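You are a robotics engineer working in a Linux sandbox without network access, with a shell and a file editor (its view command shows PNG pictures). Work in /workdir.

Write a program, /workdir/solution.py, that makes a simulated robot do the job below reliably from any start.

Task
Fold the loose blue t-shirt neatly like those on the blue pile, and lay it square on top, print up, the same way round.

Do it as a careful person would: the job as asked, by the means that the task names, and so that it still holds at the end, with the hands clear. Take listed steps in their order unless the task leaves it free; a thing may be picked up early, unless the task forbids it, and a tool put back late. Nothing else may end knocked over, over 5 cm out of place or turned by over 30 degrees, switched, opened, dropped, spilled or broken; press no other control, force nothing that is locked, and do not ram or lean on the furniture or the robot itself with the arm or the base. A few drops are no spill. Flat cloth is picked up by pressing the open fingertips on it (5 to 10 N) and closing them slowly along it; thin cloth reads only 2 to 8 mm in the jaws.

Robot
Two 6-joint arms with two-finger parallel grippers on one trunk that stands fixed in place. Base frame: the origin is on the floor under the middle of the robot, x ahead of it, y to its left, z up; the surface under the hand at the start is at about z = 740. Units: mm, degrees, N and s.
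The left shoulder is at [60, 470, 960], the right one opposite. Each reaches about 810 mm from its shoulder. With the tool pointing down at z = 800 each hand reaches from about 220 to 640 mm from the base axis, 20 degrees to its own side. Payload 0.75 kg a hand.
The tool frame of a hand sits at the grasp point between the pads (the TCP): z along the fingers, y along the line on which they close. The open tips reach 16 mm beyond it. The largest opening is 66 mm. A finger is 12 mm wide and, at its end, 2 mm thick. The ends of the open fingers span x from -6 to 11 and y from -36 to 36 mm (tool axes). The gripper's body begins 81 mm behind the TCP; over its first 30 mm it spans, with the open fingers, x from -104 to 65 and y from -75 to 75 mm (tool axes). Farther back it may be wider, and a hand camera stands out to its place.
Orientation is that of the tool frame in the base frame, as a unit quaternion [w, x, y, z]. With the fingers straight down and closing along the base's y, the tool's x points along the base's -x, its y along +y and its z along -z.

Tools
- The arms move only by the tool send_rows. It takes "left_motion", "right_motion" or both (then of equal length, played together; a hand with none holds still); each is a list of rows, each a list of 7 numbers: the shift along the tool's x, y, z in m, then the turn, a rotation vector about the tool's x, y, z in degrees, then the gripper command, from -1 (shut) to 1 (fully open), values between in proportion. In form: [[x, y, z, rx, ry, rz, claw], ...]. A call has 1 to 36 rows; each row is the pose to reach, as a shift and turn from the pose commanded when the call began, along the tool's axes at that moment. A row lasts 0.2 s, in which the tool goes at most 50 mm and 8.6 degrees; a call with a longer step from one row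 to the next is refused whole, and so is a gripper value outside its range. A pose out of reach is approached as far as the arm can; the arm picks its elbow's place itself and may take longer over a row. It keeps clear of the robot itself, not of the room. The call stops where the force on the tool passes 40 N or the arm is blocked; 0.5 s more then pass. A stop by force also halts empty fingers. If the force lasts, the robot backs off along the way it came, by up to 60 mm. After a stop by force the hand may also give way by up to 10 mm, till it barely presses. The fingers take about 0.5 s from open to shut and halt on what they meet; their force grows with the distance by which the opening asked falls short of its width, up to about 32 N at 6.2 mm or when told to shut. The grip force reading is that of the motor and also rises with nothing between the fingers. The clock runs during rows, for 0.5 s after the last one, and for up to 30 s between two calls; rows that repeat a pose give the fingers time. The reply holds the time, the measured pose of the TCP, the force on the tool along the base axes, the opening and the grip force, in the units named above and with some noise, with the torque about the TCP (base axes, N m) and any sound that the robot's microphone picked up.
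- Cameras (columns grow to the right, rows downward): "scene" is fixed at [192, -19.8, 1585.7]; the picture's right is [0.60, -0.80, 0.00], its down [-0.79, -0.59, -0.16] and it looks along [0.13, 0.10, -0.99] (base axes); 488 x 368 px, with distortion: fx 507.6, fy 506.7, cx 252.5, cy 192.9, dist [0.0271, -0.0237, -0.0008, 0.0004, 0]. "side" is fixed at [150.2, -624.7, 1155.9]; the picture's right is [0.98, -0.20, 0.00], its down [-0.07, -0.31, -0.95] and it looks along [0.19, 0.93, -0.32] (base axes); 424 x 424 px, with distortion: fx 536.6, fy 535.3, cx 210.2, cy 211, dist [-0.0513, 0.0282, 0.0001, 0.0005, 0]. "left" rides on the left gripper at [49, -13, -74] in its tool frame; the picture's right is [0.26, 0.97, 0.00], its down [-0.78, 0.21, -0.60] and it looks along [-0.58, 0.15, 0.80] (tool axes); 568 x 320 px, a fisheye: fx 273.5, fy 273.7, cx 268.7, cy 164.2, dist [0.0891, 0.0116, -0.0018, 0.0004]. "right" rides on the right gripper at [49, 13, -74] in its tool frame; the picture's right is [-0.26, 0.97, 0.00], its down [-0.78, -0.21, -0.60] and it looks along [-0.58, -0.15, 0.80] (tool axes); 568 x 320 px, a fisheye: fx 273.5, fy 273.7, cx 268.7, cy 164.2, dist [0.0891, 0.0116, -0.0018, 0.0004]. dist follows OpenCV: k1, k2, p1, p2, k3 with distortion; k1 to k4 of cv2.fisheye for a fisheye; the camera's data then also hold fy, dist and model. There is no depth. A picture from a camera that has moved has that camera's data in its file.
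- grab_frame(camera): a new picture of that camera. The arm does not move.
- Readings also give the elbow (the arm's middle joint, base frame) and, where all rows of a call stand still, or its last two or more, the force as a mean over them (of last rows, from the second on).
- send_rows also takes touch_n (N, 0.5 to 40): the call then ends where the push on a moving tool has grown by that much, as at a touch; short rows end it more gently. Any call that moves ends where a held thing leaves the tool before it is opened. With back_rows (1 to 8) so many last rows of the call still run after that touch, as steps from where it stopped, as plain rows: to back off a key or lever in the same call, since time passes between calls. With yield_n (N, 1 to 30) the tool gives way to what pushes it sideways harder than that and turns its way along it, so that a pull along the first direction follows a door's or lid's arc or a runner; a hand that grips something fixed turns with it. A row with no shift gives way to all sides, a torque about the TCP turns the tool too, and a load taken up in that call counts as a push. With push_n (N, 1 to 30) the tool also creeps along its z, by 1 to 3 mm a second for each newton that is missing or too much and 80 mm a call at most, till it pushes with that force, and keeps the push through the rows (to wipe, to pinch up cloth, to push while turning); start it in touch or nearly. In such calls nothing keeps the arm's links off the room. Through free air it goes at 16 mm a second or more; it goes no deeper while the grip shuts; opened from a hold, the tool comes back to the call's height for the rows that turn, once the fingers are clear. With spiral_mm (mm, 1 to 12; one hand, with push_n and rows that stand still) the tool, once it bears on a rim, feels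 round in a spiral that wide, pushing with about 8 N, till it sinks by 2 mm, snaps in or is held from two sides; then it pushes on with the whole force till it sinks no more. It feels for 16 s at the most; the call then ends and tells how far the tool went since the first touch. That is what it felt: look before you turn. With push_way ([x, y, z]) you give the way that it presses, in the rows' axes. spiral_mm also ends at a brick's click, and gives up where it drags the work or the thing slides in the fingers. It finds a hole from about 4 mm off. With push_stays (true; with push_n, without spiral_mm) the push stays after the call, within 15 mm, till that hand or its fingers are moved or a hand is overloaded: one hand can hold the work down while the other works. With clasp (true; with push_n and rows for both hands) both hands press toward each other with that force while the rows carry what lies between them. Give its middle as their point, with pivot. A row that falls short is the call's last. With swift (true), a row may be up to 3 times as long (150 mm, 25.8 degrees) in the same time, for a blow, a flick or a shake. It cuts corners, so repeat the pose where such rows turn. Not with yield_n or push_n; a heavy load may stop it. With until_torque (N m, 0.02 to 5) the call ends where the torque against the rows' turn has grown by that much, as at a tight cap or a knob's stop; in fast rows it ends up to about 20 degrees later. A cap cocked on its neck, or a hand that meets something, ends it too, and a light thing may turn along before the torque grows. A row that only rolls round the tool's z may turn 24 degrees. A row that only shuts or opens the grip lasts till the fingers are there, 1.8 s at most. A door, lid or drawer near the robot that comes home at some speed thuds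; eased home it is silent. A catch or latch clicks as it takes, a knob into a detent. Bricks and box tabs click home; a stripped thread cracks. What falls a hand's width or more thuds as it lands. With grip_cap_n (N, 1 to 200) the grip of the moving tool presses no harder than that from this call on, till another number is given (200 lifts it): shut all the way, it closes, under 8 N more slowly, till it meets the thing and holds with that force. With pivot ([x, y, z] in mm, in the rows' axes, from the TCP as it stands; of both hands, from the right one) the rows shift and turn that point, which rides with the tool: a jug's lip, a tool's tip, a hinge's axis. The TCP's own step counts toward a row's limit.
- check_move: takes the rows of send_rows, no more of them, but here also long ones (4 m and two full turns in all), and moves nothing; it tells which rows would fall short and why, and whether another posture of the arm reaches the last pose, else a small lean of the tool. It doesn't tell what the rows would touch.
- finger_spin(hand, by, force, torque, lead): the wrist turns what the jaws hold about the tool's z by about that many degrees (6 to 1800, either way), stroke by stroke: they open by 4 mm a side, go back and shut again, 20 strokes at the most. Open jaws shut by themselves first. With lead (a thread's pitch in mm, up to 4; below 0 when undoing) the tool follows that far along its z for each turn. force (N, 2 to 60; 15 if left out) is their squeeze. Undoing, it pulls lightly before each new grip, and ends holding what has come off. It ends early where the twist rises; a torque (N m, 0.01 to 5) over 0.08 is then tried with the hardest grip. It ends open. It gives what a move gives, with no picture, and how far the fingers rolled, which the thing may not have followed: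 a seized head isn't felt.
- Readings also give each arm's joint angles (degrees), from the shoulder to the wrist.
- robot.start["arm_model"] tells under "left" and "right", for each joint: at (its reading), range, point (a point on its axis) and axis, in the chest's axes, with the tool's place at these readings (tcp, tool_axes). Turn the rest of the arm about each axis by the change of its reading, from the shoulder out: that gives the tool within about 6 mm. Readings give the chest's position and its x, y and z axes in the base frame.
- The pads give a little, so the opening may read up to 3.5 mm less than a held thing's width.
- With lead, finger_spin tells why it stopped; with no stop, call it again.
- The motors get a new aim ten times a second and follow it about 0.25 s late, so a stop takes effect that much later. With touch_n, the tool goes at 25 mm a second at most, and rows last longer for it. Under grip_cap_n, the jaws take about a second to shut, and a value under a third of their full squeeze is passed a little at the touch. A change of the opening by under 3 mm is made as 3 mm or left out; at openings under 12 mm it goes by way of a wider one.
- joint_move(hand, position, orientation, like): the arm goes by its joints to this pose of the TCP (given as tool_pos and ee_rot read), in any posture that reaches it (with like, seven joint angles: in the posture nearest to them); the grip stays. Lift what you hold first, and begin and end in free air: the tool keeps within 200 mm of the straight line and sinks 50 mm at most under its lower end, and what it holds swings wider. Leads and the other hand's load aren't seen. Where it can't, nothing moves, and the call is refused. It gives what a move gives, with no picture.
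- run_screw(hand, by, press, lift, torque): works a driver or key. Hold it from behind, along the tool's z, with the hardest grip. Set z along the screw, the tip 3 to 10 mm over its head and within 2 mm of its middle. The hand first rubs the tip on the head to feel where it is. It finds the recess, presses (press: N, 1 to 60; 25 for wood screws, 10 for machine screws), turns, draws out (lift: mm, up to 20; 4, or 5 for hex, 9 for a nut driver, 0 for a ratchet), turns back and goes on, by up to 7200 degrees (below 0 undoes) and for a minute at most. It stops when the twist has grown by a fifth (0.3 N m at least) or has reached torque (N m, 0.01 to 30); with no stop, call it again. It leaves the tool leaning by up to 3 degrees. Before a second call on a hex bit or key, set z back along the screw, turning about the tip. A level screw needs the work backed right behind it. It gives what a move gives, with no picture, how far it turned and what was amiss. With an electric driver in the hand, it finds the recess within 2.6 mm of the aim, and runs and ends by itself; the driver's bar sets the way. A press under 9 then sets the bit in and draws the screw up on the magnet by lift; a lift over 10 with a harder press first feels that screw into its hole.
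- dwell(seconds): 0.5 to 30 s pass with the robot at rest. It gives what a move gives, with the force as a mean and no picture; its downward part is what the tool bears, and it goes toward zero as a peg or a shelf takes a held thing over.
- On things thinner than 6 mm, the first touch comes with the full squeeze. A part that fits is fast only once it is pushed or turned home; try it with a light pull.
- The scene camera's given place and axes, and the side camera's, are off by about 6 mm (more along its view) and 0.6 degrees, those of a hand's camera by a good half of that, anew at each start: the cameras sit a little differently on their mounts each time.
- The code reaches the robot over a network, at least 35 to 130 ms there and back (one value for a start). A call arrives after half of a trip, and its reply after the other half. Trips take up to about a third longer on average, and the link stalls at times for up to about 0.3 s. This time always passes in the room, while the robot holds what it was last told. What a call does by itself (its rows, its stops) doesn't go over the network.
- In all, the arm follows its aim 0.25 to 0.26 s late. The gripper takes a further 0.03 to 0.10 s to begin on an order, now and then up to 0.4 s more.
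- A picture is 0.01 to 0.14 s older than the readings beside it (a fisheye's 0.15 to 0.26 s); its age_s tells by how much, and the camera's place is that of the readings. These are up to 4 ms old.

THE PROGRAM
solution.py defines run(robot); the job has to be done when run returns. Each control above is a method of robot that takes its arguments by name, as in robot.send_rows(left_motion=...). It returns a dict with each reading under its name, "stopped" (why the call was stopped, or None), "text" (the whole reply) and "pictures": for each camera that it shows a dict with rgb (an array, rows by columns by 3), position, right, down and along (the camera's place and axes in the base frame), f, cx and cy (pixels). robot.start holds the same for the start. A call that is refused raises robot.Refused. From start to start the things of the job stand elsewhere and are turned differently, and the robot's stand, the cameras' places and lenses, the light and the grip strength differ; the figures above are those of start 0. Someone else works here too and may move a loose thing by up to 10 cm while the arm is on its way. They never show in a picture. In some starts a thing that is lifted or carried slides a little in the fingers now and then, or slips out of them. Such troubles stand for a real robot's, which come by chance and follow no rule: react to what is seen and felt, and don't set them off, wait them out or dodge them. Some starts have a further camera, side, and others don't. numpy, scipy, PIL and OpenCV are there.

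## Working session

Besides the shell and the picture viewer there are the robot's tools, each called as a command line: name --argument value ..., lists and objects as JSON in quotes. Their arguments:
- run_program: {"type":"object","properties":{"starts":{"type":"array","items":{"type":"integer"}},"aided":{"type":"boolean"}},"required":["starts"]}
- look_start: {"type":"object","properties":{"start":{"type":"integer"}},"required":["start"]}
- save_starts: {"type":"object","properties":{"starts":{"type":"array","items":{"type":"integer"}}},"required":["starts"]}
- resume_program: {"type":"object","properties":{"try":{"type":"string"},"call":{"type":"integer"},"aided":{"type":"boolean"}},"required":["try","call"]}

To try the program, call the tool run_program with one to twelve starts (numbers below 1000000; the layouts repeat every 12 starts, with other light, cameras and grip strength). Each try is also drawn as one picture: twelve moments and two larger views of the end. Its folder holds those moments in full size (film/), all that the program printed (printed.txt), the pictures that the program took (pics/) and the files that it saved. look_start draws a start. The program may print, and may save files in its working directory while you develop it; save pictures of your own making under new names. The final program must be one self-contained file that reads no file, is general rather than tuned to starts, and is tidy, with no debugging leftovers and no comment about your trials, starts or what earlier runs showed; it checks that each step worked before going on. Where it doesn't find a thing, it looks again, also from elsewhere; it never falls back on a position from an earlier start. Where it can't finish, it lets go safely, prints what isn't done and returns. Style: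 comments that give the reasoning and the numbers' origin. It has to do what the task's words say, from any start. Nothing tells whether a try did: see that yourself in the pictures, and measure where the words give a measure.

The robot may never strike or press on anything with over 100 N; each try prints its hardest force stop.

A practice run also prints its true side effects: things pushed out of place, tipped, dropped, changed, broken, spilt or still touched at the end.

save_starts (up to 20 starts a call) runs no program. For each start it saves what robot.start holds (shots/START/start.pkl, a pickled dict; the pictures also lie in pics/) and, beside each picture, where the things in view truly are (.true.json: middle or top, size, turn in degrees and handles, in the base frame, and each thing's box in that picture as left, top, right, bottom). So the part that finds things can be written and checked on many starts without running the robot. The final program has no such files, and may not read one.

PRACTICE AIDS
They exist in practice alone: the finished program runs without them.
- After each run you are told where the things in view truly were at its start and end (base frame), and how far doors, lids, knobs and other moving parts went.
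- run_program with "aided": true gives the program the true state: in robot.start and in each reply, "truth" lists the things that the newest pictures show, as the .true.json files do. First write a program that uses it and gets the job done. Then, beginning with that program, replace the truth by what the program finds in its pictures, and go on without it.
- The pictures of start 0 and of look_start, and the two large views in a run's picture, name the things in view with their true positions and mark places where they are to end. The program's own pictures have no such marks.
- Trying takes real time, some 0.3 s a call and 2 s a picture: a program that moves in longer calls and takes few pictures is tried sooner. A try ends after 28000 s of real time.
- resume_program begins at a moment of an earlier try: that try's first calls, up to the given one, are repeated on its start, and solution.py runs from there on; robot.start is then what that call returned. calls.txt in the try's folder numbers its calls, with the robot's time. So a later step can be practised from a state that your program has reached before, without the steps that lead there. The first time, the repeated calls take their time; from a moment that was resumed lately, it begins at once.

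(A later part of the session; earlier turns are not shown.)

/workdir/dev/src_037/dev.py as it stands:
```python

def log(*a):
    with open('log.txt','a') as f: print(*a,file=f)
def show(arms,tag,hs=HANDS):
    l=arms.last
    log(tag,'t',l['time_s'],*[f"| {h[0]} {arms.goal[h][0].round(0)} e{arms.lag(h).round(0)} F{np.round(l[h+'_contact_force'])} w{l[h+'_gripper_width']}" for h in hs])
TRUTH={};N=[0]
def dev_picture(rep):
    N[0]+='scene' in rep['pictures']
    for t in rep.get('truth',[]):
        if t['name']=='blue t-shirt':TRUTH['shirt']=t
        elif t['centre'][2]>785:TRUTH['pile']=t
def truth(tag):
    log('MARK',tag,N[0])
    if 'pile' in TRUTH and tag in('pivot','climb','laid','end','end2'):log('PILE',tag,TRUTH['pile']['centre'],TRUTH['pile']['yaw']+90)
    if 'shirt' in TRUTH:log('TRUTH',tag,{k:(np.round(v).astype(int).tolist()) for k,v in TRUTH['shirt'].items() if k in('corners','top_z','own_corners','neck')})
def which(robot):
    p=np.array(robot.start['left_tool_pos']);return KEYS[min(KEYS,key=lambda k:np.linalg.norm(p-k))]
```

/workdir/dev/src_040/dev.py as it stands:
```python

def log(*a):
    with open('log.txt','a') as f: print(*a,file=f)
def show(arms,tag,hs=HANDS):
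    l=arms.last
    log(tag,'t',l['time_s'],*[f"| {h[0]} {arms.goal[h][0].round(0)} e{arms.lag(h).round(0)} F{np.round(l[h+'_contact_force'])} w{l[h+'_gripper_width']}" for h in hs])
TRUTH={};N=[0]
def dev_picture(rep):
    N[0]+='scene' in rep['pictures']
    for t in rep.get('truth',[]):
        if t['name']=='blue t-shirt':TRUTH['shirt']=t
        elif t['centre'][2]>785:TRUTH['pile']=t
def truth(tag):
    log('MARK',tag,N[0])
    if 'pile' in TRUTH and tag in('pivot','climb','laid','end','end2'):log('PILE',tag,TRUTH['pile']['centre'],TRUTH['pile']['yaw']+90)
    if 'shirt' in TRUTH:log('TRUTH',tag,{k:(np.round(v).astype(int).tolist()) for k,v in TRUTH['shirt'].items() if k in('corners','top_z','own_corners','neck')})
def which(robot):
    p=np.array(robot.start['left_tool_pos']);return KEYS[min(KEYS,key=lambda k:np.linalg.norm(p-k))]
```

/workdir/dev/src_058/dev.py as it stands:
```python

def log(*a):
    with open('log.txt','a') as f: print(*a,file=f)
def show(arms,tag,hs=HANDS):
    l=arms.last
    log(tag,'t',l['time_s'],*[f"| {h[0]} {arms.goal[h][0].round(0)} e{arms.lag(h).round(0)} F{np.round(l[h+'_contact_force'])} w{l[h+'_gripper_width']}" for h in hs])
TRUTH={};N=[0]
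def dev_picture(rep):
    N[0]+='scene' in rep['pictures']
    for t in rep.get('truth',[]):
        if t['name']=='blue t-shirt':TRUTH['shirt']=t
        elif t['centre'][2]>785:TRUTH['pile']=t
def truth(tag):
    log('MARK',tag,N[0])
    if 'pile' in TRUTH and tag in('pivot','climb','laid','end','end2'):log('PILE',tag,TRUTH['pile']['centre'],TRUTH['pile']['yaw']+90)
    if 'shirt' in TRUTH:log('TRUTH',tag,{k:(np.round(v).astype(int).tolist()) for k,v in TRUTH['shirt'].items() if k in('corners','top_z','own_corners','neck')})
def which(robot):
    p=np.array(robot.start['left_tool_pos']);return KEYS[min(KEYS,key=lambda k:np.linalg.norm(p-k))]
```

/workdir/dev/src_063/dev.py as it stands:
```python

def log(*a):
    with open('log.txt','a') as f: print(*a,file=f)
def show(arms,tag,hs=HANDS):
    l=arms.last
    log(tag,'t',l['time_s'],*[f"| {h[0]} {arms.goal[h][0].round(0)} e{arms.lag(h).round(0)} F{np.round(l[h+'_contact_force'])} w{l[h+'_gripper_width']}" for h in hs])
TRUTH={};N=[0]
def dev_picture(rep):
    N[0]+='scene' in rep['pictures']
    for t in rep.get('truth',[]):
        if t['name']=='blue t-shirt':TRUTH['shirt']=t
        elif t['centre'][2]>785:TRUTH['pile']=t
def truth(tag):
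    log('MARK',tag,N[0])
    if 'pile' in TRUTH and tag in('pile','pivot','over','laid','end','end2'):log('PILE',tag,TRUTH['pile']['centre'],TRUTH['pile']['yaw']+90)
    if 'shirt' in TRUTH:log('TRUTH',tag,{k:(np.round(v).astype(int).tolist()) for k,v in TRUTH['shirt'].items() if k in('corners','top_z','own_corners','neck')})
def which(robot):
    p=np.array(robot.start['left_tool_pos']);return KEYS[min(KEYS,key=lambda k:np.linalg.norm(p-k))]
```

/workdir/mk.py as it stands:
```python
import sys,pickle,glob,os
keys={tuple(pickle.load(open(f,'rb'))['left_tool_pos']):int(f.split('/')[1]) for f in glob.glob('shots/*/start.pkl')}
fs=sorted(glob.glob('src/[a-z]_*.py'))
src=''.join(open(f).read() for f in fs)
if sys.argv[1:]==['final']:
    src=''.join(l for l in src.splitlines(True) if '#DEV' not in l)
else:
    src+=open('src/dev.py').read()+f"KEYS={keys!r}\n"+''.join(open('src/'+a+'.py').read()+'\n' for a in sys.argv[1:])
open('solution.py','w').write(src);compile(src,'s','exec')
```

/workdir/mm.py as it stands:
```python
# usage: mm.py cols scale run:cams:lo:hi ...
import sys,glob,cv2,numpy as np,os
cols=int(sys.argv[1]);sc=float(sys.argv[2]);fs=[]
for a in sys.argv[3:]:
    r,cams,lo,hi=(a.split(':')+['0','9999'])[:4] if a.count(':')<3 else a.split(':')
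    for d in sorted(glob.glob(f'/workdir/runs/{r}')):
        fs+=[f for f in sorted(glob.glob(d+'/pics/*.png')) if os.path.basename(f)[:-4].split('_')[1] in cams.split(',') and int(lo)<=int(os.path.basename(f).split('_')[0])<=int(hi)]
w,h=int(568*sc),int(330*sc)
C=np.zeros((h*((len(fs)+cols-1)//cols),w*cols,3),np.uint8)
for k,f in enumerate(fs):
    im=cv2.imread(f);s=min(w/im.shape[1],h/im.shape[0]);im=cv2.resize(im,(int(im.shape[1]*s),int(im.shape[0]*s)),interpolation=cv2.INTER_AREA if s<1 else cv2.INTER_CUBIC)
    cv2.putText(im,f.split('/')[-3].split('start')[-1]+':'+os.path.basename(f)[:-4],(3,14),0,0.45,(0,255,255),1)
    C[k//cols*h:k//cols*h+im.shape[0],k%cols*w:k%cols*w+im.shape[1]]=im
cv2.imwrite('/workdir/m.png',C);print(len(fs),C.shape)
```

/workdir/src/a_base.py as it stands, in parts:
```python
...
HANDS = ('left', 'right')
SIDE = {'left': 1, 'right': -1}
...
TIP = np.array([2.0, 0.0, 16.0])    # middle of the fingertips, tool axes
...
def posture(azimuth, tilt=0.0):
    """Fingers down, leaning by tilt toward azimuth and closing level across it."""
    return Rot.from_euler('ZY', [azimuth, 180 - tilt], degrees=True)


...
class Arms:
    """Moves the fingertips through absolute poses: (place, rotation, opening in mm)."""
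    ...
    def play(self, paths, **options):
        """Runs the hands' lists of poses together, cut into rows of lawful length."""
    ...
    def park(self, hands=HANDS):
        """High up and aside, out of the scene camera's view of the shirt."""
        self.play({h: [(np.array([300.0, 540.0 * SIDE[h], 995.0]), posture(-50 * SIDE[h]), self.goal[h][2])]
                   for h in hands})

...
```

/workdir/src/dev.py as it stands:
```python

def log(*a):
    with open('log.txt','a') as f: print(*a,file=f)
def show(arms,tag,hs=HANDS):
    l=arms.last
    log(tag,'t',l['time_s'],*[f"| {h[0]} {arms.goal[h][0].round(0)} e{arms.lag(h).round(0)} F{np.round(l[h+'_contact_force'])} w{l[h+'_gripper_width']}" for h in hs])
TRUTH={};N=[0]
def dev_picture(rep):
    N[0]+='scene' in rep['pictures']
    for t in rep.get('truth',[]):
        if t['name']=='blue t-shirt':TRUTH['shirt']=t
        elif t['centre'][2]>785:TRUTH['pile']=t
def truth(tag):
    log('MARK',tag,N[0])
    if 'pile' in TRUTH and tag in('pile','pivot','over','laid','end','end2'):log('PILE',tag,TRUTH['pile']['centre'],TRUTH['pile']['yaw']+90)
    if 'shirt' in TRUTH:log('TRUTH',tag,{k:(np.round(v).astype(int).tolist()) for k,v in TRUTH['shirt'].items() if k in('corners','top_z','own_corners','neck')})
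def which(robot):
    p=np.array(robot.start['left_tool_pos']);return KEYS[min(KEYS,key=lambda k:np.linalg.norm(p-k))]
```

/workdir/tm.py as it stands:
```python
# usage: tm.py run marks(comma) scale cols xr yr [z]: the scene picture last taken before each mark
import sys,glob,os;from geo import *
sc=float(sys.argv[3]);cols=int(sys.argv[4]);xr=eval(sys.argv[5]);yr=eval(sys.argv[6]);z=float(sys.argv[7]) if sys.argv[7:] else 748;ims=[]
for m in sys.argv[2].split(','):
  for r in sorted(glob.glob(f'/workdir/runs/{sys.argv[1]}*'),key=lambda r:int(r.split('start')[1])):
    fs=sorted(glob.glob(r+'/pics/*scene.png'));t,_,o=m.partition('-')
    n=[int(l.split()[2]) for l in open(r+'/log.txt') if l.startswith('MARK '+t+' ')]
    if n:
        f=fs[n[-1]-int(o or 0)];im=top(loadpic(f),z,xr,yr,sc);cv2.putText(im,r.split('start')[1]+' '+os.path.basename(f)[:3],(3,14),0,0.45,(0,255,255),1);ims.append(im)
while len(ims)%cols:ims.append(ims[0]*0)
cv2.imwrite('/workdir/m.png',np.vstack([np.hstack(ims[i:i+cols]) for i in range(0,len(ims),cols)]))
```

View /workdir/m.png

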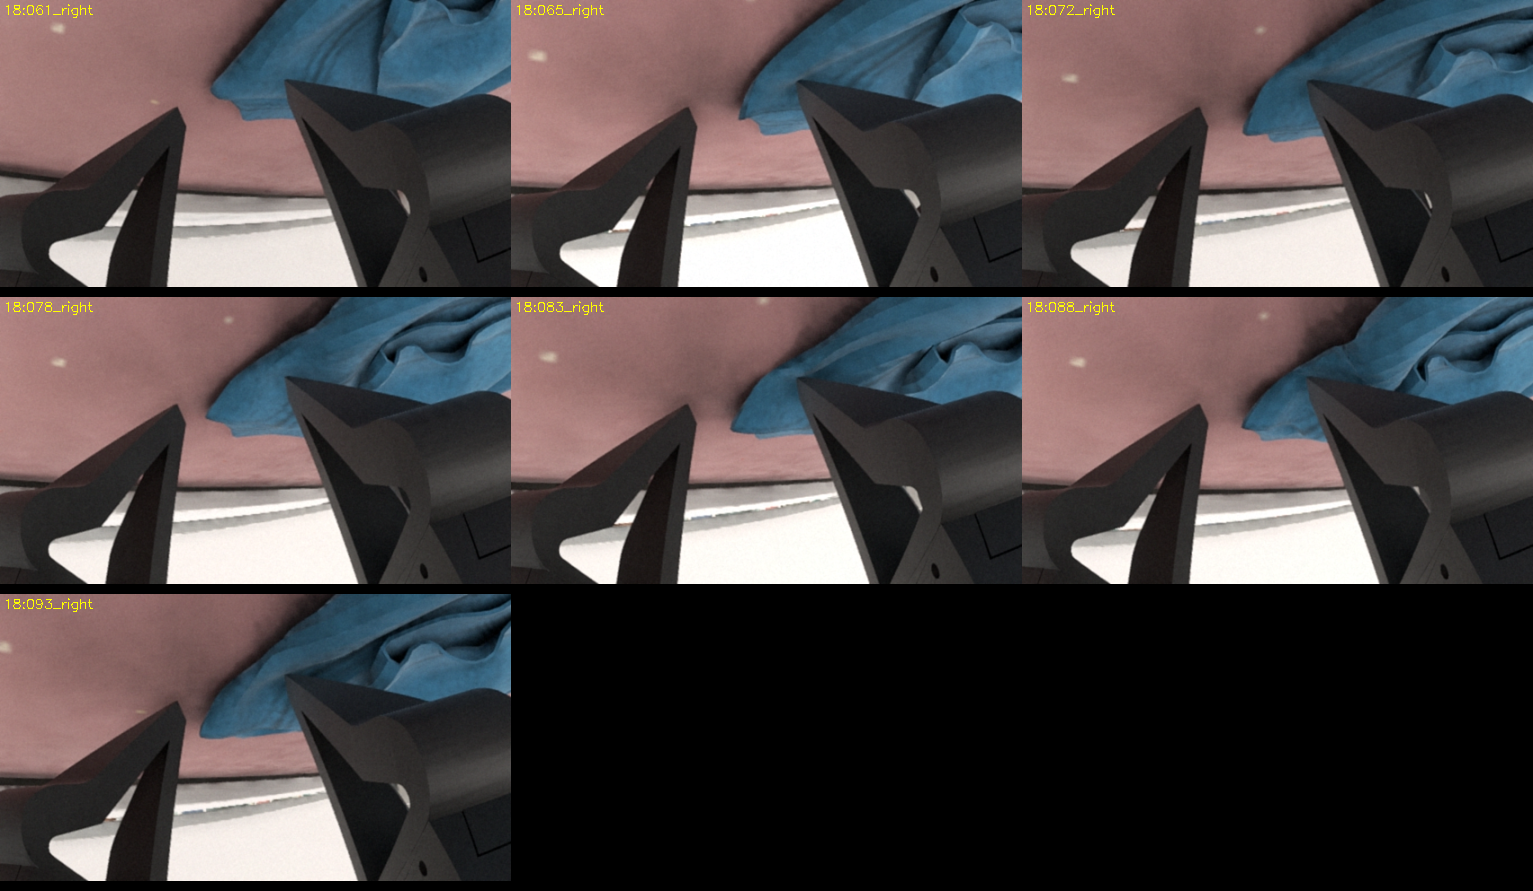

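```bash
cd /workdir && sed -n '/TROUBLE fold_in_half the shirt was/,$p' runs/064_start18/log.txt | grep -v "^locate\|^MARK" | head -60 | cut -c1-170; ls runs/064_start16/pics/*left.png | tail -4; python mm.py 3 0.9 064_start16:left:137:160 064_start18:scene:95:140
```

```text
TROUBLE fold_in_half the shirt was moved
SHORT ["right hand out of reach, approached as far as the arm can: row 1 (row 1: the arm can't take that pose from this posture; short by 0.0 mm and 3.0 degrees)"] {'left
strip [225. -53.] -1.5 len 426.0 w [176, 182, 177, 184, 166] off 45.5
TRUTH second {'corners': [[244, -137, 752], [644, -114, 742], [645, 26, 749], [226, 36, 745]], 'top_z': 767, 'own_corners': [[245, -119, 747], [235, 31, 753], [560, -98, 
pull 1 [-47. -16.   0.] to [186. -72.   0.] 5
  look left [-13.  -1.] 2 0.99 lag [-9.  5. -3.] tilt 16.0 az -180.0 rise 0
down t 114.7 | l [257.  21. 737.] e[-6.  1. 13.] F[-5. 14. 25.] w35.4
  look left [15. -4.] 2 0.99 lag [-6.  1. 13.] tilt 16.0 az -180.0 rise 6
  miss left [13. -2.]
down t 117.2 | l [269.  19. 743.] e[-11.   3.   7.] F[-6. 11. 20.] w35.4
  look left [-8. -1.] 4 0.98 lag [-11.   3.   7.] tilt 16.0 az -180.0 rise 6
  miss left [-3. -2.]
shut t 119.1 | l [269.  19. 743.] e[-11.  -2.   6.] F[ 0. -1. 16.] w3.3
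strip [170. -71.] 6.2 len 444.0 w [171, 177, 177, 180, 186] off 13.6
pull 1 [-1. 10.  0.] to [166. -61.   0.] 4
SHORT ["left hand out of reach, approached as far as the arm can: row 17 (row 17: the arm would meet the robot's body; short by 18.0 mm and 0.0 degrees)"] {'left': (array
  look left [-3. -0.] 4 0.96 lag [-9.  8. 11.] tilt 16.0 az -180.0 rise 0
down t 134.1 | l [207.   6. 734.] e[-12.   6.  18.] F[-3.  8. 11.] w35.7
  look left [16. -0.] 8 0.97 lag [-12.   6.  18.] tilt 16.0 az -180.0 rise 8
  miss left [15. -0.]
down t 138.0 | l [222.   5. 731.] e[-9.  5. 20.] F[-0.  3. 13.] w35.7
  look left [-13.   1.] 2 0.94 lag [-9.  5. 20.] tilt 16.0 az -180.0 rise 7
  miss left [-17.   2.]
down t 141.9 | l [207.   7. 732.] e[-11.   5.  19.] F[-2.  5. 12.] w35.7
  look left [6. 5.] 4 0.95 lag [-11.   5.  19.] tilt 16.0 az -180.0 rise 7
  miss left [5. 5.]
shut t 144.0 | l [207.   7. 732.] e[-10.   3.  19.] F[-1.  0.  8.] w3.6
strip [158. -51.] 3.4 len 442.0 w [179, 184, 181, 181, 184] off 21.7
pull 1 [-1. 10.  0.] to [155. -40.   0.] 2
SHORT ["left hand out of reach, approached as far as the arm can: row 18 (row 18: the arm would meet the robot's body; short by 18.0 mm and 0.0 degrees)"] {'left': (array
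  look left [-2. -2.] 8 0.98 lag [0. 0. 0.] tilt 16.0 az -180.0 rise 0
down t 158.1 | l [204.  34. 737.] e[-6. -5. 12.] F[-6. 10. 21.] w35.7
  look left [ 3. -7.] 8 0.95 lag [-6. -5. 12.] tilt 16.0 az -180.0 rise 5
  miss left [-7. -4.]
shut t 159.8 | l [204.  34. 737.] e[ -5. -10.  12.] F[-2.  2. 15.] w4.8
strip [156. -46.] 2.5 len 442.0 w [172, 181, 180, 180, 184] off 22.4
TRUTH drawn {'corners': [[172, -119, 752], [578, -106, 749], [585, 65, 745], [164, 50, 751]], 'top_z': 767, 'own_corners': [[175, -103, 747], [178, 39, 746], [509, -69, 7
corners [array([424.,  86.]), array([410., -88.])]
  look left [4. 4.] 2 0.99 lag [-5. -2. -3.] tilt 22.0 az -45.0 rise 0
  look right [6. 1.] -4 0.98 lag [ -8. -12. -22.] tilt 10.0 az 45.0 rise 0
down t 173.3 | l [574.  57. 737.] e[ 1. -6. 13.] F[-9.  6. 15.] w44.4 | r [575. -98. 737.] e[ 6. -2.  6.] F[ 6.  4. 21.] w44.4
  look left [-1.  4.] 4 0.96 lag [ 1. -6. 13.] tilt 22.0 az -45.0 rise 6
  miss left [-5.  7.]
  look right [24. 27.] 8 0.98 lag [ 6. -2.  6.] tilt 10.0 az 45.0 rise -1
  miss right [12. 19.]
down t 175.9 | r [587. -80. 736.] e[ 6. -1.  8.] F[-11.  -8.  23.] w44.4
  look right [15. 26.] 12 0.96 lag [ 6. -1.  8.] tilt 22.0 az 45.0 rise 1
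  miss right [15. 25.]
down t 178.5 | r [602. -55. 738.] e[ 7. -3.  8.] F[-10.  -8.  22.] w44.4
  look right [ 6. 19.] 12 0.91 lag [ 7. -3.  8.] tilt 32.0 az 45.0 rise 2
  miss right [ 5. 21.]
shut t 184.2 | l [574.  57. 737.] e[ -1. -13.  13.] F[ 5. -6. 12.] w3.3 | r [602. -55. 738.] e[0. 8. 8.] F[ 0.  2. 18.] w0.0
MISS ['right']
  look right [-5. 12.] 4 0.92 lag [ -5.  -9. -22.] tilt 40.0 az 45.0 rise 2
down t 187.8 | r [610. -15. 739.] e[ 7. -5.  8.] F[-9. -7. 20.] w43.8
  look right [-31.  -6.] -12 0.9 lag [ 7. -5.  8.] tilt 40.0 az 45.0 rise 3
  miss right [-41.  -8.]
down t 190.9 | r [569. -23. 737.] e[11. -8. 10.] F[-7. -8. 21.] w43.5
  look right [27. 17.] 12 0.89 lag [11. -8. 10.] tilt 40.0 az 45.0 rise 3
  miss right [23. 20.]
runs/064_start16/pics/127_left.png
runs/064_start16/pics/137_left.png
runs/064_start16/pics/141_left.png
runs/064_start16/pics/144_left.png
7 (891, 1533, 3)
```

View /workdir/m.png

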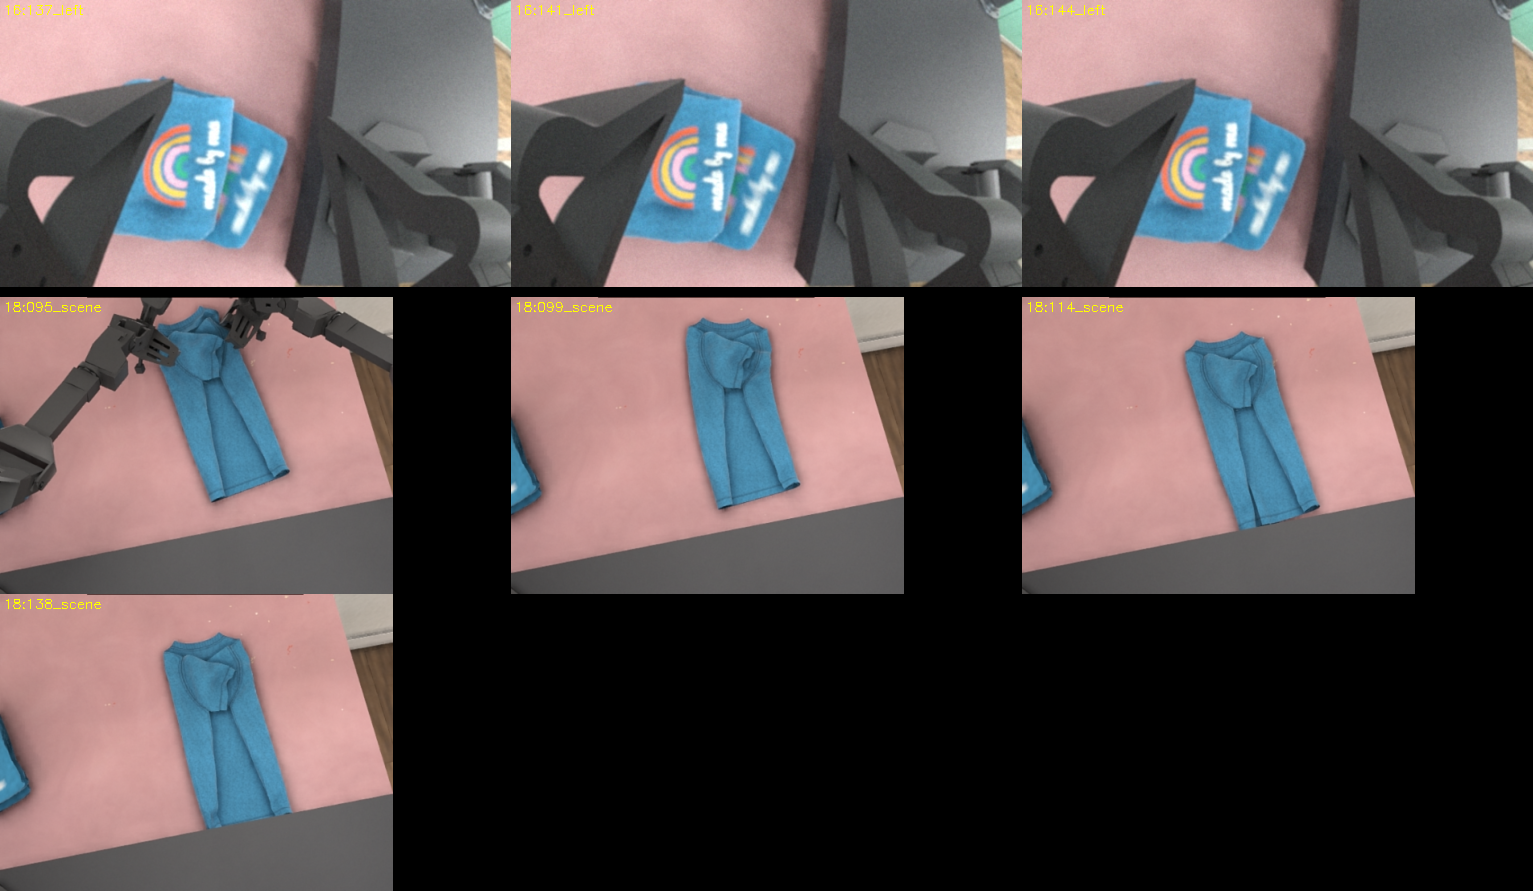

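```bash
cd /workdir && grep -n "SHORT" runs/064_start18/log.txt | head -4 | cut -c1-420; grep -c SHORT runs/06[34]*/log.txt; grep SHORT runs/06[34]*/log.txt | grep -v start18 | cut -c1-330; sed -n 88,100p runs/064_start18/calls.txt; cat runs/064_start18/pics/101_left.json | head -c 600; ls runs/064_start18
```

```text
94:SHORT ["right hand out of reach, approached as far as the arm can: row 1 (row 1: the arm can't take that pose from this posture; short by 0.0 mm and 3.0 degrees)"] {'left': (array([606.,  81., 828.]), np.float64(30.0), array([ 11.,   0., -75.])), 'right': (array([629., -85., 817.]), np.float64(36.0), array([  5.,  13., -66.]))}
111:SHORT ["left hand out of reach, approached as far as the arm can: row 17 (row 17: the arm would meet the robot's body; short by 18.0 mm and 0.0 degrees)"] {'left': (array([196.,  12., 768.]), np.float64(16.0), array([-9.,  8., 11.]))}
126:SHORT ["left hand out of reach, approached as far as the arm can: row 18 (row 18: the arm would meet the robot's body; short by 18.0 mm and 0.0 degrees)"] {'left': (array([192.,  34., 768.]), np.float64(16.0), array([-6.,  7., 32.]))}
162:SHORT ['left hand out of reach, approached as far as the arm can: row 1 (row 1: the arm is stretched; short by 0.0 mm and 3.0 degrees)'] {'left': (array([574.,  57., 827.]), np.float64(22.0), array([  6.,  -5., -76.])), 'right': (array([592.,  -4., 830.]), np.float64(40.0), array([  6.,  -2., -83.]))}
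runs/063_start13/log.txt:0
runs/063_start15/log.txt:0
runs/063_start42/log.txt:0
runs/063_start60/log.txt:0
runs/064_start14/log.txt:0
runs/064_start15/log.txt:0
runs/064_start16/log.txt:0
runs/064_start18/log.txt:5
runs/064_start23/log.txt:0
runs/064_start60/log.txt:0
88 114.7 s send_rows
89 114.8 s grab_frame
90 115.8 s send_rows
91 117.2 s send_rows
92 117.3 s grab_frame
93 119.1 s send_rows
94 120.0 s send_rows
95 121.8 s send_rows
96 123.4 s send_rows
97 127.0 s send_rows
98 127.1 s grab_frame
99 131.7 s send_rows
100 131.8 s grab_frame
{"position": [323.3, 38.6, 837.6], "right": [0.2005, -0.9753, -0.0933], "down": [-0.5818, -0.1951, 0.7896], "along": [-0.7882, -0.1041, -0.6065], "f": 273.5, "cx": 268.7, "cy": 164.2, "fy": 273.7, "dist": [0.0891, 0.0116, -0.0018, 0.0004], "model": "fisheye", "age_s": 0.173}calls.txt
film
film.png
log.txt
pics
printed.txt
solution.py
```

```bash
cd /workdir && for r in runs/06[34]*; do echo "$(basename $r) $(sed '/^strip/q' $r/log.txt | grep -E "  lies|^shut|^first|^pull|^end t|^strip" | sed -E 's/\[\([0-9].*//; s/^shut.* (e\[[^]]*\]).* (w[0-9.]+)$/\2/; s/^end t.*(e\[[^]]*\]).*/\1/; s/pull \[.*\] $//; s/wish/\//; s/strip.* w /W/; s/off.*//; s/\.//g' | tr -s ' ' | tr '\n' ' ')"; done; python tm.py 064 second 2.2 6 "(160,700)" "(-200,200)"
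```

```text
063_start13 w36 e[1 1 1]  lies [103 96] / [92 87]  e[ 1 4 -6]  lies [92 89] / [92 87]  first [92 90 93] w24 pull [ 0 -54 0] e[2 1 3]  lies [88 90] / [92 81]  e[0 1 1]  lies [89 86] / [92 81]  W[179, 178, 176, 178, 182]  
063_start15 w24 e[2 1 4]  lies [96 92] / [92 87]  first [96 94 93] w37 pull [ 0 -26 0] e[ 0 -1 1]  lies [98 92] / [88 81]  e[ 0 -1 -0]  lies [90 82] / [88 81]  W[187, 186, 182, 184, 186]  
063_start42 w25 e[1 3 3]  lies [84 89] / [92 87]  first [87 91 88] w29 pull [ 0 75 0] e[3 1 2]  lies [98 97] / [96 86]  e[ 5 5 -5]  lies [ 95 100] / [96 86]  e[ 5 6 -8]  lies [97 98] / [96 86]  W[184, 187, 186, 184, 186]  
063_start60 w31 e[0 0 1]  lies [94 94] / [92 87]  e[ 1 0 -1]  lies [92 85] / [92 87]  first [91 91 92] w24 pull [ 0 -75 0] e[1 2 5]  lies [102 79] / [93 82]  e[-0 -1 -1]  lies [95 78] / [93 82]  W[185, 187, 179, 178, 180]  
064_start14 w23 e[ 2 -2 5]  lies [109 97] / [92 87]  e[ 1 -1 -2]  lies [93 85] / [92 87]  first [94 88 96] w20 pull [ 0 -122 0] e[ 1 -1 3]  lies [90 92] / [90 81]  e[-0 1 3]  lies [89 88] / [90 81]  e[0 1 1]  lies [87 82] / [90 81]  W[180, 179, 175, 174, 177]  
064_start15 w24 e[ 1 2 -0]  lies [104 91] / [92 87]  e[ 1 2 -1]  lies [91 92] / [92 87]  first [88 91 92] w27 pull [ 0 -42 0] e[0 1 3]  lies [115 95] / [96 82]  e[2 1 3]  lies [96 79] / [96 82]  W[188, 187, 181, 184, 186]  
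064_start16 w23 e[-1 2 1]  lies [105 96] / [92 87]  e[-1 1 1]  lies [89 91] / [92 87]  first [92 88 93] w23 pull [ 0 -51 0] e[2 2 4]  lies [80 82] / [92 81]  W[171, 174, 170, 172, 177]  
064_start18 w24 e[-0 1 3]  lies [103 90] / [92 87]  e[ 0 0 -1]  lies [98 87] / [92 87]  e[1 0 1]  lies [86 87] / [92 87]  first [91 90 97] w27 pull [ 0 74 0] e[ 0 3 -1]  lies [103 84] / [93 81]  e[ 2 2 -4]  lies [87 84] / [93 81]  W[174, 176, 174, 174, 180]  
064_start23 w29 e[1 1 1]  lies [97 99] / [92 87]  e[1 1 0]  lies [95 86] / [92 87]  first [95 92 87] w26 pull [ 0 -25 0] e[ 1 -1 2]  lies [96 96] / [89 87]  e[ 1 -0 2]  lies [84 88] / [89 87]  W[182, 182, 184, 182, 186]  
064_start60 w24 e[-0 1 1]  lies [96 94] / [92 87]  e[ 1 2 -3]  lies [94 87] / [92 87]  first [94 90 92] w35 pull [ 0 -72 0] e[ 1 -0 3]  lies [93 77] / [90 82]  W[188, 189, 179, 176, 179]  
```

View /workdir/m.png

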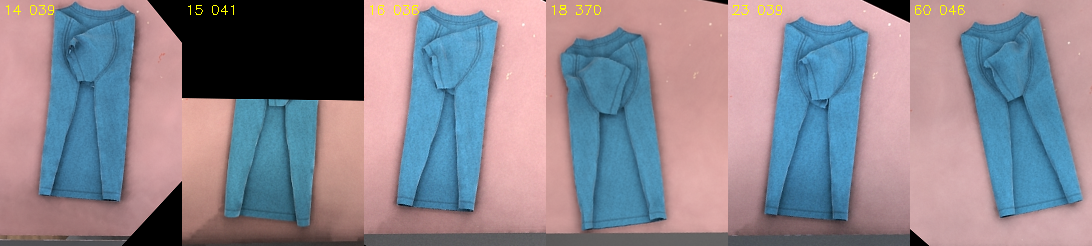

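```bash
cd /workdir && cat > src/x8.py <<'E'
def run(robot):
    arms=Arms(robot);arms.park();show(arms,'park')
    like={h:arms.last[h+'_joint angles'] for h in HANDS};log(like)
    def probe(tag):
        arms.play({h:[(np.array([450.,150*SIDE[h],850]),posture(0),66)] for h in HANDS});show(arms,tag)
        log('  rot',[(arms.rot(h)*arms.goal[h][1].inv()).as_rotvec(degrees=True).round(1) for h in HANDS])
    def sync():
        for h in HANDS:
            tip,rot=np.array([300.0,540.0*SIDE[h],995.0]),posture(-50*SIDE[h]);x,y,z,w=rot.as_quat()
            try:
                arms.last=robot.joint_move(hand=h,position=(tip-rot.apply(TIP)).tolist(),orientation=[w,x,y,z],like=list(like[h]))
                arms.goal[h]=(tip,rot,66);log(arms.last['text'].replace('\n',' ; ')[:420]);show(arms,'sync')
            except robot.Refused as e:log('REF',e)
    probe('p0');arms.park()
    probe('p1')
    # out of reach in the middle
    arms.play({'left':[(np.array([x,150,850.]),posture(0),66) for x in (500,540,580,620,660,700,660,620,580,540,500)]})
    log(arms.last['text'].replace('\n',' ; ')[-700:]);show(arms,'short')
    probe('p2');arms.park();sync();probe('p3')
    arms.play({h:[(np.array([x,150*SIDE[h],850.]),posture(0),66) for x in ((500,540,580,620,660,700,660,620,580,540,500) if h=='left' else (500,))] for h in HANDS})
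    log(arms.last['text'].replace('\n',' ; ')[-700:]);show(arms,'short2')
    probe('p4');sync();probe('p5')
E
python mk.py x3 x8
```

```text
(no output)
```

run_program --starts '[18]' --aided true

```text
start 18: the program ran to its end; ended at 30 s after 15 calls; force stops 0; side effects: none; picture: runs/065_start18/film.png
truly, at the start (base frame, mm): blue t-shirt middle [444.0, -66.0, 742.0], its own corners (two of the hem, then the upper outer ends) [[216.0, -238.0, 742.0], [209.0, 95.0, 742.0], [553.0, 189.0, 743.0], [565.0, -316.0, 743.0]], the middle of its top edge [647.0, -62.0, 742.0], 100% lying open; folded blue t-shirt middle [398.0, 495.0, 792.0], turned -70.0 degrees
truly, at the end (base frame, mm): blue t-shirt middle [444.0, -66.0, 742.0], its own corners (two of the hem, then the upper outer ends) [[216.0, -238.0, 742.0], [209.0, 95.0, 742.0], [553.0, 189.0, 743.0], [565.0, -316.0, 743.0]], the middle of its top edge [647.0, -62.0, 742.0], 100% lying open; folded blue t-shirt middle [398.0, 495.0, 792.0], turned -70.0 degrees; folded blue t-shirt middle [409.0, 496.0, 771.0], turned -69.0 degrees; folded blue t-shirt middle [402.0, 501.0, 750.0], turned -72.0 degrees
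```

```bash
cd /workdir && cut -c1-750 runs/065*/log.txt
```

```text
park t 2.6 | l [300. 540. 995.] e[-2. -1. -0.] F[-0.  0.  2.] w66.0 | r [ 300. -540.  995.] e[-3.  2. -3.] F[-5.  2. -2.] w66.0
{'left': [-16.5, -20.0, 0.0, 119.9, 0.9, 80.2, -66.7], 'right': [-16.6, -19.7, 0.0, 120.3, 1.1, 80.0, -66.5]}
p0 t 5.2 | l [450. 150. 850.] e[-2.  2.  1.] F[-10.   7.  -1.] w66.0 | r [ 450. -150.  850.] e[-2.  1.  4.] F[-8. -7. -0.] w66.0
  rot [array([-0.5,  0.1, -0.2]), array([0.3, 0.2, 0.2])]
p1 t 10.4 | l [450. 150. 850.] e[-2.  0. -0.] F[-10.   7.   0.] w66.0 | r [ 450. -150.  850.] e[-1. -2. -0.] F[-9. -8. -0.] w66.0
  rot [array([-0.5,  0.1, -0.2]), array([0.3, 0.2, 0.3])]
SHORT ['left hand out of reach, approached as far as the arm can: row 4 (row 4: the arm is stretched; short by 21.0 mm and 0.0 degrees)'] {'left': (array([500., 150., 850.]), np.float64(0.0), array([61., -1.,  1.]))}
ngles: [32.4, 64.9, 0.0, 18.8, 0.4, 95.8, 32.5] ; left_elbow: [311.0, 310.9, 1033.9] ; left hand out of reach, approached as far as the arm can: row 4 (row 4: the arm is stretched; short by 21.0 mm and 0.0 degrees) ; right_tool_pos: [452.3, -151.3, 865.1] ; right_ee_rot: [-0.002, -0.001, 1.0, 0.002] ; right_contact_force: [-8.4, -8.1, -0.4] ; right_torque: [0.2, -0.15, 0.02] ; right_gripper_width: 66.0 ; right_grasp_force: 0.0 ; right_joint angles: [39.0, 35.7, 0.0, 74.5, 0.4, 69.7, 38.6] ; right_elbow: [234.1, -328.9, 1169.0] ; left joints allow a turn about the tool's z of: [200.0, -140.0] ; chest position: [0.0, 0.0, 959.8] ; chest axes: [[1.0, 0.0, 0.0], [0.0, 1.0, 0.0], [0.0, 0.0, 1.0]]
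short t 12.0 | l [561. 149. 851.] e[0. 0. 0.] F[-13.   9.   0.] w66.0 | r [ 450. -150.  850.] e[ 0. -1. -1.] F[-8. -8. -0.] w66.0
p2 t 13.4 | l [450. 150. 850.] e[ -2.   2. -10.] F[ 12. -10.  -2.] w66.0 | r [ 450. -150.  850.] e[ 0. -1. -1.] F[-9. -6.  1.] w66.0
  rot [array([ 1.1,  1.7, -0.7]), array([0.2, 0.1, 0.2])]
time_s: 16.8 ; left_tool_pos: [299.0, 538.6, 1005.0] ; left_ee_rot: [-0.009, 0.423, 0.906, -0.006] ; left_contact_force: [1.9, 0.9, -2.3] ; left_torque: [-0.14, 0.07, 0.02] ; left_gripper_width: 66.0 ; left_grasp_force: 0.1 ; left_joint angles: [-15.9, -18.9, 0.0, 120.1, -0.1, 80.1, -65.9] ; left_elbow: [20.9, 459.0, 1262.9] ; right_tool_pos: [299.1, -534.4, 1005.1] ; right_ee_rot: [-0.003, -0.423, 0.906, 0.014] ; ri
sync t 16.8 | l [300. 540. 995.] e[-3.  0. -6.] F[ 2.  1. -2.] w66.0 | r [ 300. -540.  995.] e[-2.  4. -6.] F[ 1.  0. -5.] w66.0
time_s: 17.6 ; left_tool_pos: [299.0, 538.7, 1005.1] ; left_ee_rot: [-0.009, 0.423, 0.906, -0.006] ; left_contact_force: [-0.2, 0.4, -2.0] ; left_torque: [-0.1, 0.02, -0.01] ; left_gripper_width: 66.0 ; left_grasp_force: 0.0 ; left_joint angles: [-15.9, -18.9, 0.0, 120.1, -0.2, 80.1, -65.9] ; left_elbow: [20.9, 459.0, 1262.9] ; right_tool_pos: [298.4, -537.6, 1005.0] ; right_ee_rot: [-0.008, -0.423, 0.906, 0.008] ; r
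sync t 17.6 | l [300. 540. 995.] e[-3.  0. -6.] F[-0.  0. -2.] w66.0 | r [ 300. -540.  995.] e[-3.  1. -6.] F[-3.  1. -4.] w66.0
p3 t 20.3 | l [450. 150. 850.] e[-6.  3. -7.] F[-9.  8. -1.] w66.0 | r [ 450. -150.  850.] e[-3. -4. -8.] F[-10.  -8.   0.] w66.0
  rot [array([ 0.6,  0.8, -0.3]), array([-0.8,  0.9,  0.2])]
SHORT ['left hand out of reach, approached as far as the arm can: row 4 (row 4: joint 2 at its end (1 is at the shoulder); short by 18.0 mm and 0.0 degrees)'] {'left': (array([500., 150., 850.]), np.float64(0.0), array([61.,  1., -1.])), 'right': (array([ 500., -150.,  850.]), np.float64(0.0), array([-4., -3., -8.]))}
ft hand out of reach, approached as far as the arm can: row 4 (row 4: joint 2 at its end (1 is at the shoulder); short by 18.0 mm and 0.0 degrees) ; right_tool_pos: [497.9, -153.1, 857.6] ; right_ee_rot: [-0.009, 0.002, 1.0, -0.006] ; right_contact_force: [-11.5, -9.3, 0.5] ; right_torque: [0.15, -0.22, 0.01] ; right_gripper_width: 66.0 ; right_grasp_force: 0.0 ; right_joint angles: [35.9, 45.0, 0.0, 59.1, 0.0, 77.2, 36.1] ; right_elbow: [265.9, -321.0, 1129.9] ; left joints allow a turn about the tool's z of: [200.0, -140.0] ; right joints allow a turn about the tool's z of: [140.0, -210.0] ; chest position: [0.0, 0.0, 959.8] ; chest axes: [[1.0, 0.0, 0.0], [0.0, 1.0, 0.0], [0.0, 0.0, 1.0]]
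short2 t 21.8 | l [561. 151. 849.] e[0. 0. 0.] F[-13.   8.   5.] w66.0 | r [ 500. -150.  850.] e[-4. -3. -8.] F[-12.  -9.   0.] w66.0
p4 t 23.4 | l [450. 150. 850.] e[ -1.   4. -17.] F[ 13. -10.  -3.] w66.0 | r [ 450. -150.  850.] e[ -4.  -3. -18.] F[13. 11. -4.] w66.0
  rot [array([ 1.5,  1.8, -0.3]), array([-1.5,  1.8, -0. ])]
time_s: 25.6 ; left_tool_pos: [303.1, 538.3, 1007.0] ; left_ee_rot: [-0.006, 0.423, 0.906, -0.003] ; left_contact_force: [8.1, 1.9, 1.8] ; left_torque: [0.15, -0.2, 0.0] ; left_gripper_width: 66.0 ; left_grasp_force: 0.1 ; left_joint angles: [-15.5, -18.6, 0.0, 119.5, -0.3, 79.9, -65.5] ; left_elbow: [22.0, 459.2, 1262.9] ; right_tool_pos: [448.1, -152.3, 847.7] ; right_ee_rot: [-0.016, 0.0, 1.0, -0.013] ; right_cont
sync t 25.6 | l [300. 540. 995.] e[ 2. -0. -4.] F[8. 2. 2.] w66.0 | r [ 450. -150.  850.] e[ -4.  -3. -18.] F[11.  9. -2.] w66.0
time_s: 27.7 ; left_tool_pos: [302.2, 538.8, 1007.2] ; left_ee_rot: [-0.006, 0.423, 0.906, -0.003] ; left_contact_force: [7.3, 2.2, 1.3] ; left_torque: [0.13, -0.26, -0.02] ; left_gripper_width: 66.0 ; left_grasp_force: 0.1 ; left_joint angles: [-15.7, -18.8, 0.0, 119.6, -0.3, 80.0, -65.7] ; left_elbow: [20.9, 459.0, 1263.0] ; right_tool_pos: [302.8, -538.1, 1006.6] ; right_ee_rot: [-0.006, -0.423, 0.906, 0.004] ; ri
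sync t 27.7 | l [300. 540. 995.] e[ 1.  0. -4.] F[7. 2. 1.] w66.0 | r [ 300. -540.  995.] e[ 1.  0. -4.] F[ 8. -2.  0.] w66.0
p5 t 30.4 | l [450. 150. 850.] e[-4.  5. -8.] F[-10.   9.  -1.] w66.0 | r [ 450. -150.  850.] e[-5. -3. -8.] F[-10.  -8.   1.] w66.0
  rot [array([ 0.6,  0.8, -0.3]), array([-0.8,  0.9,  0.3])]
```

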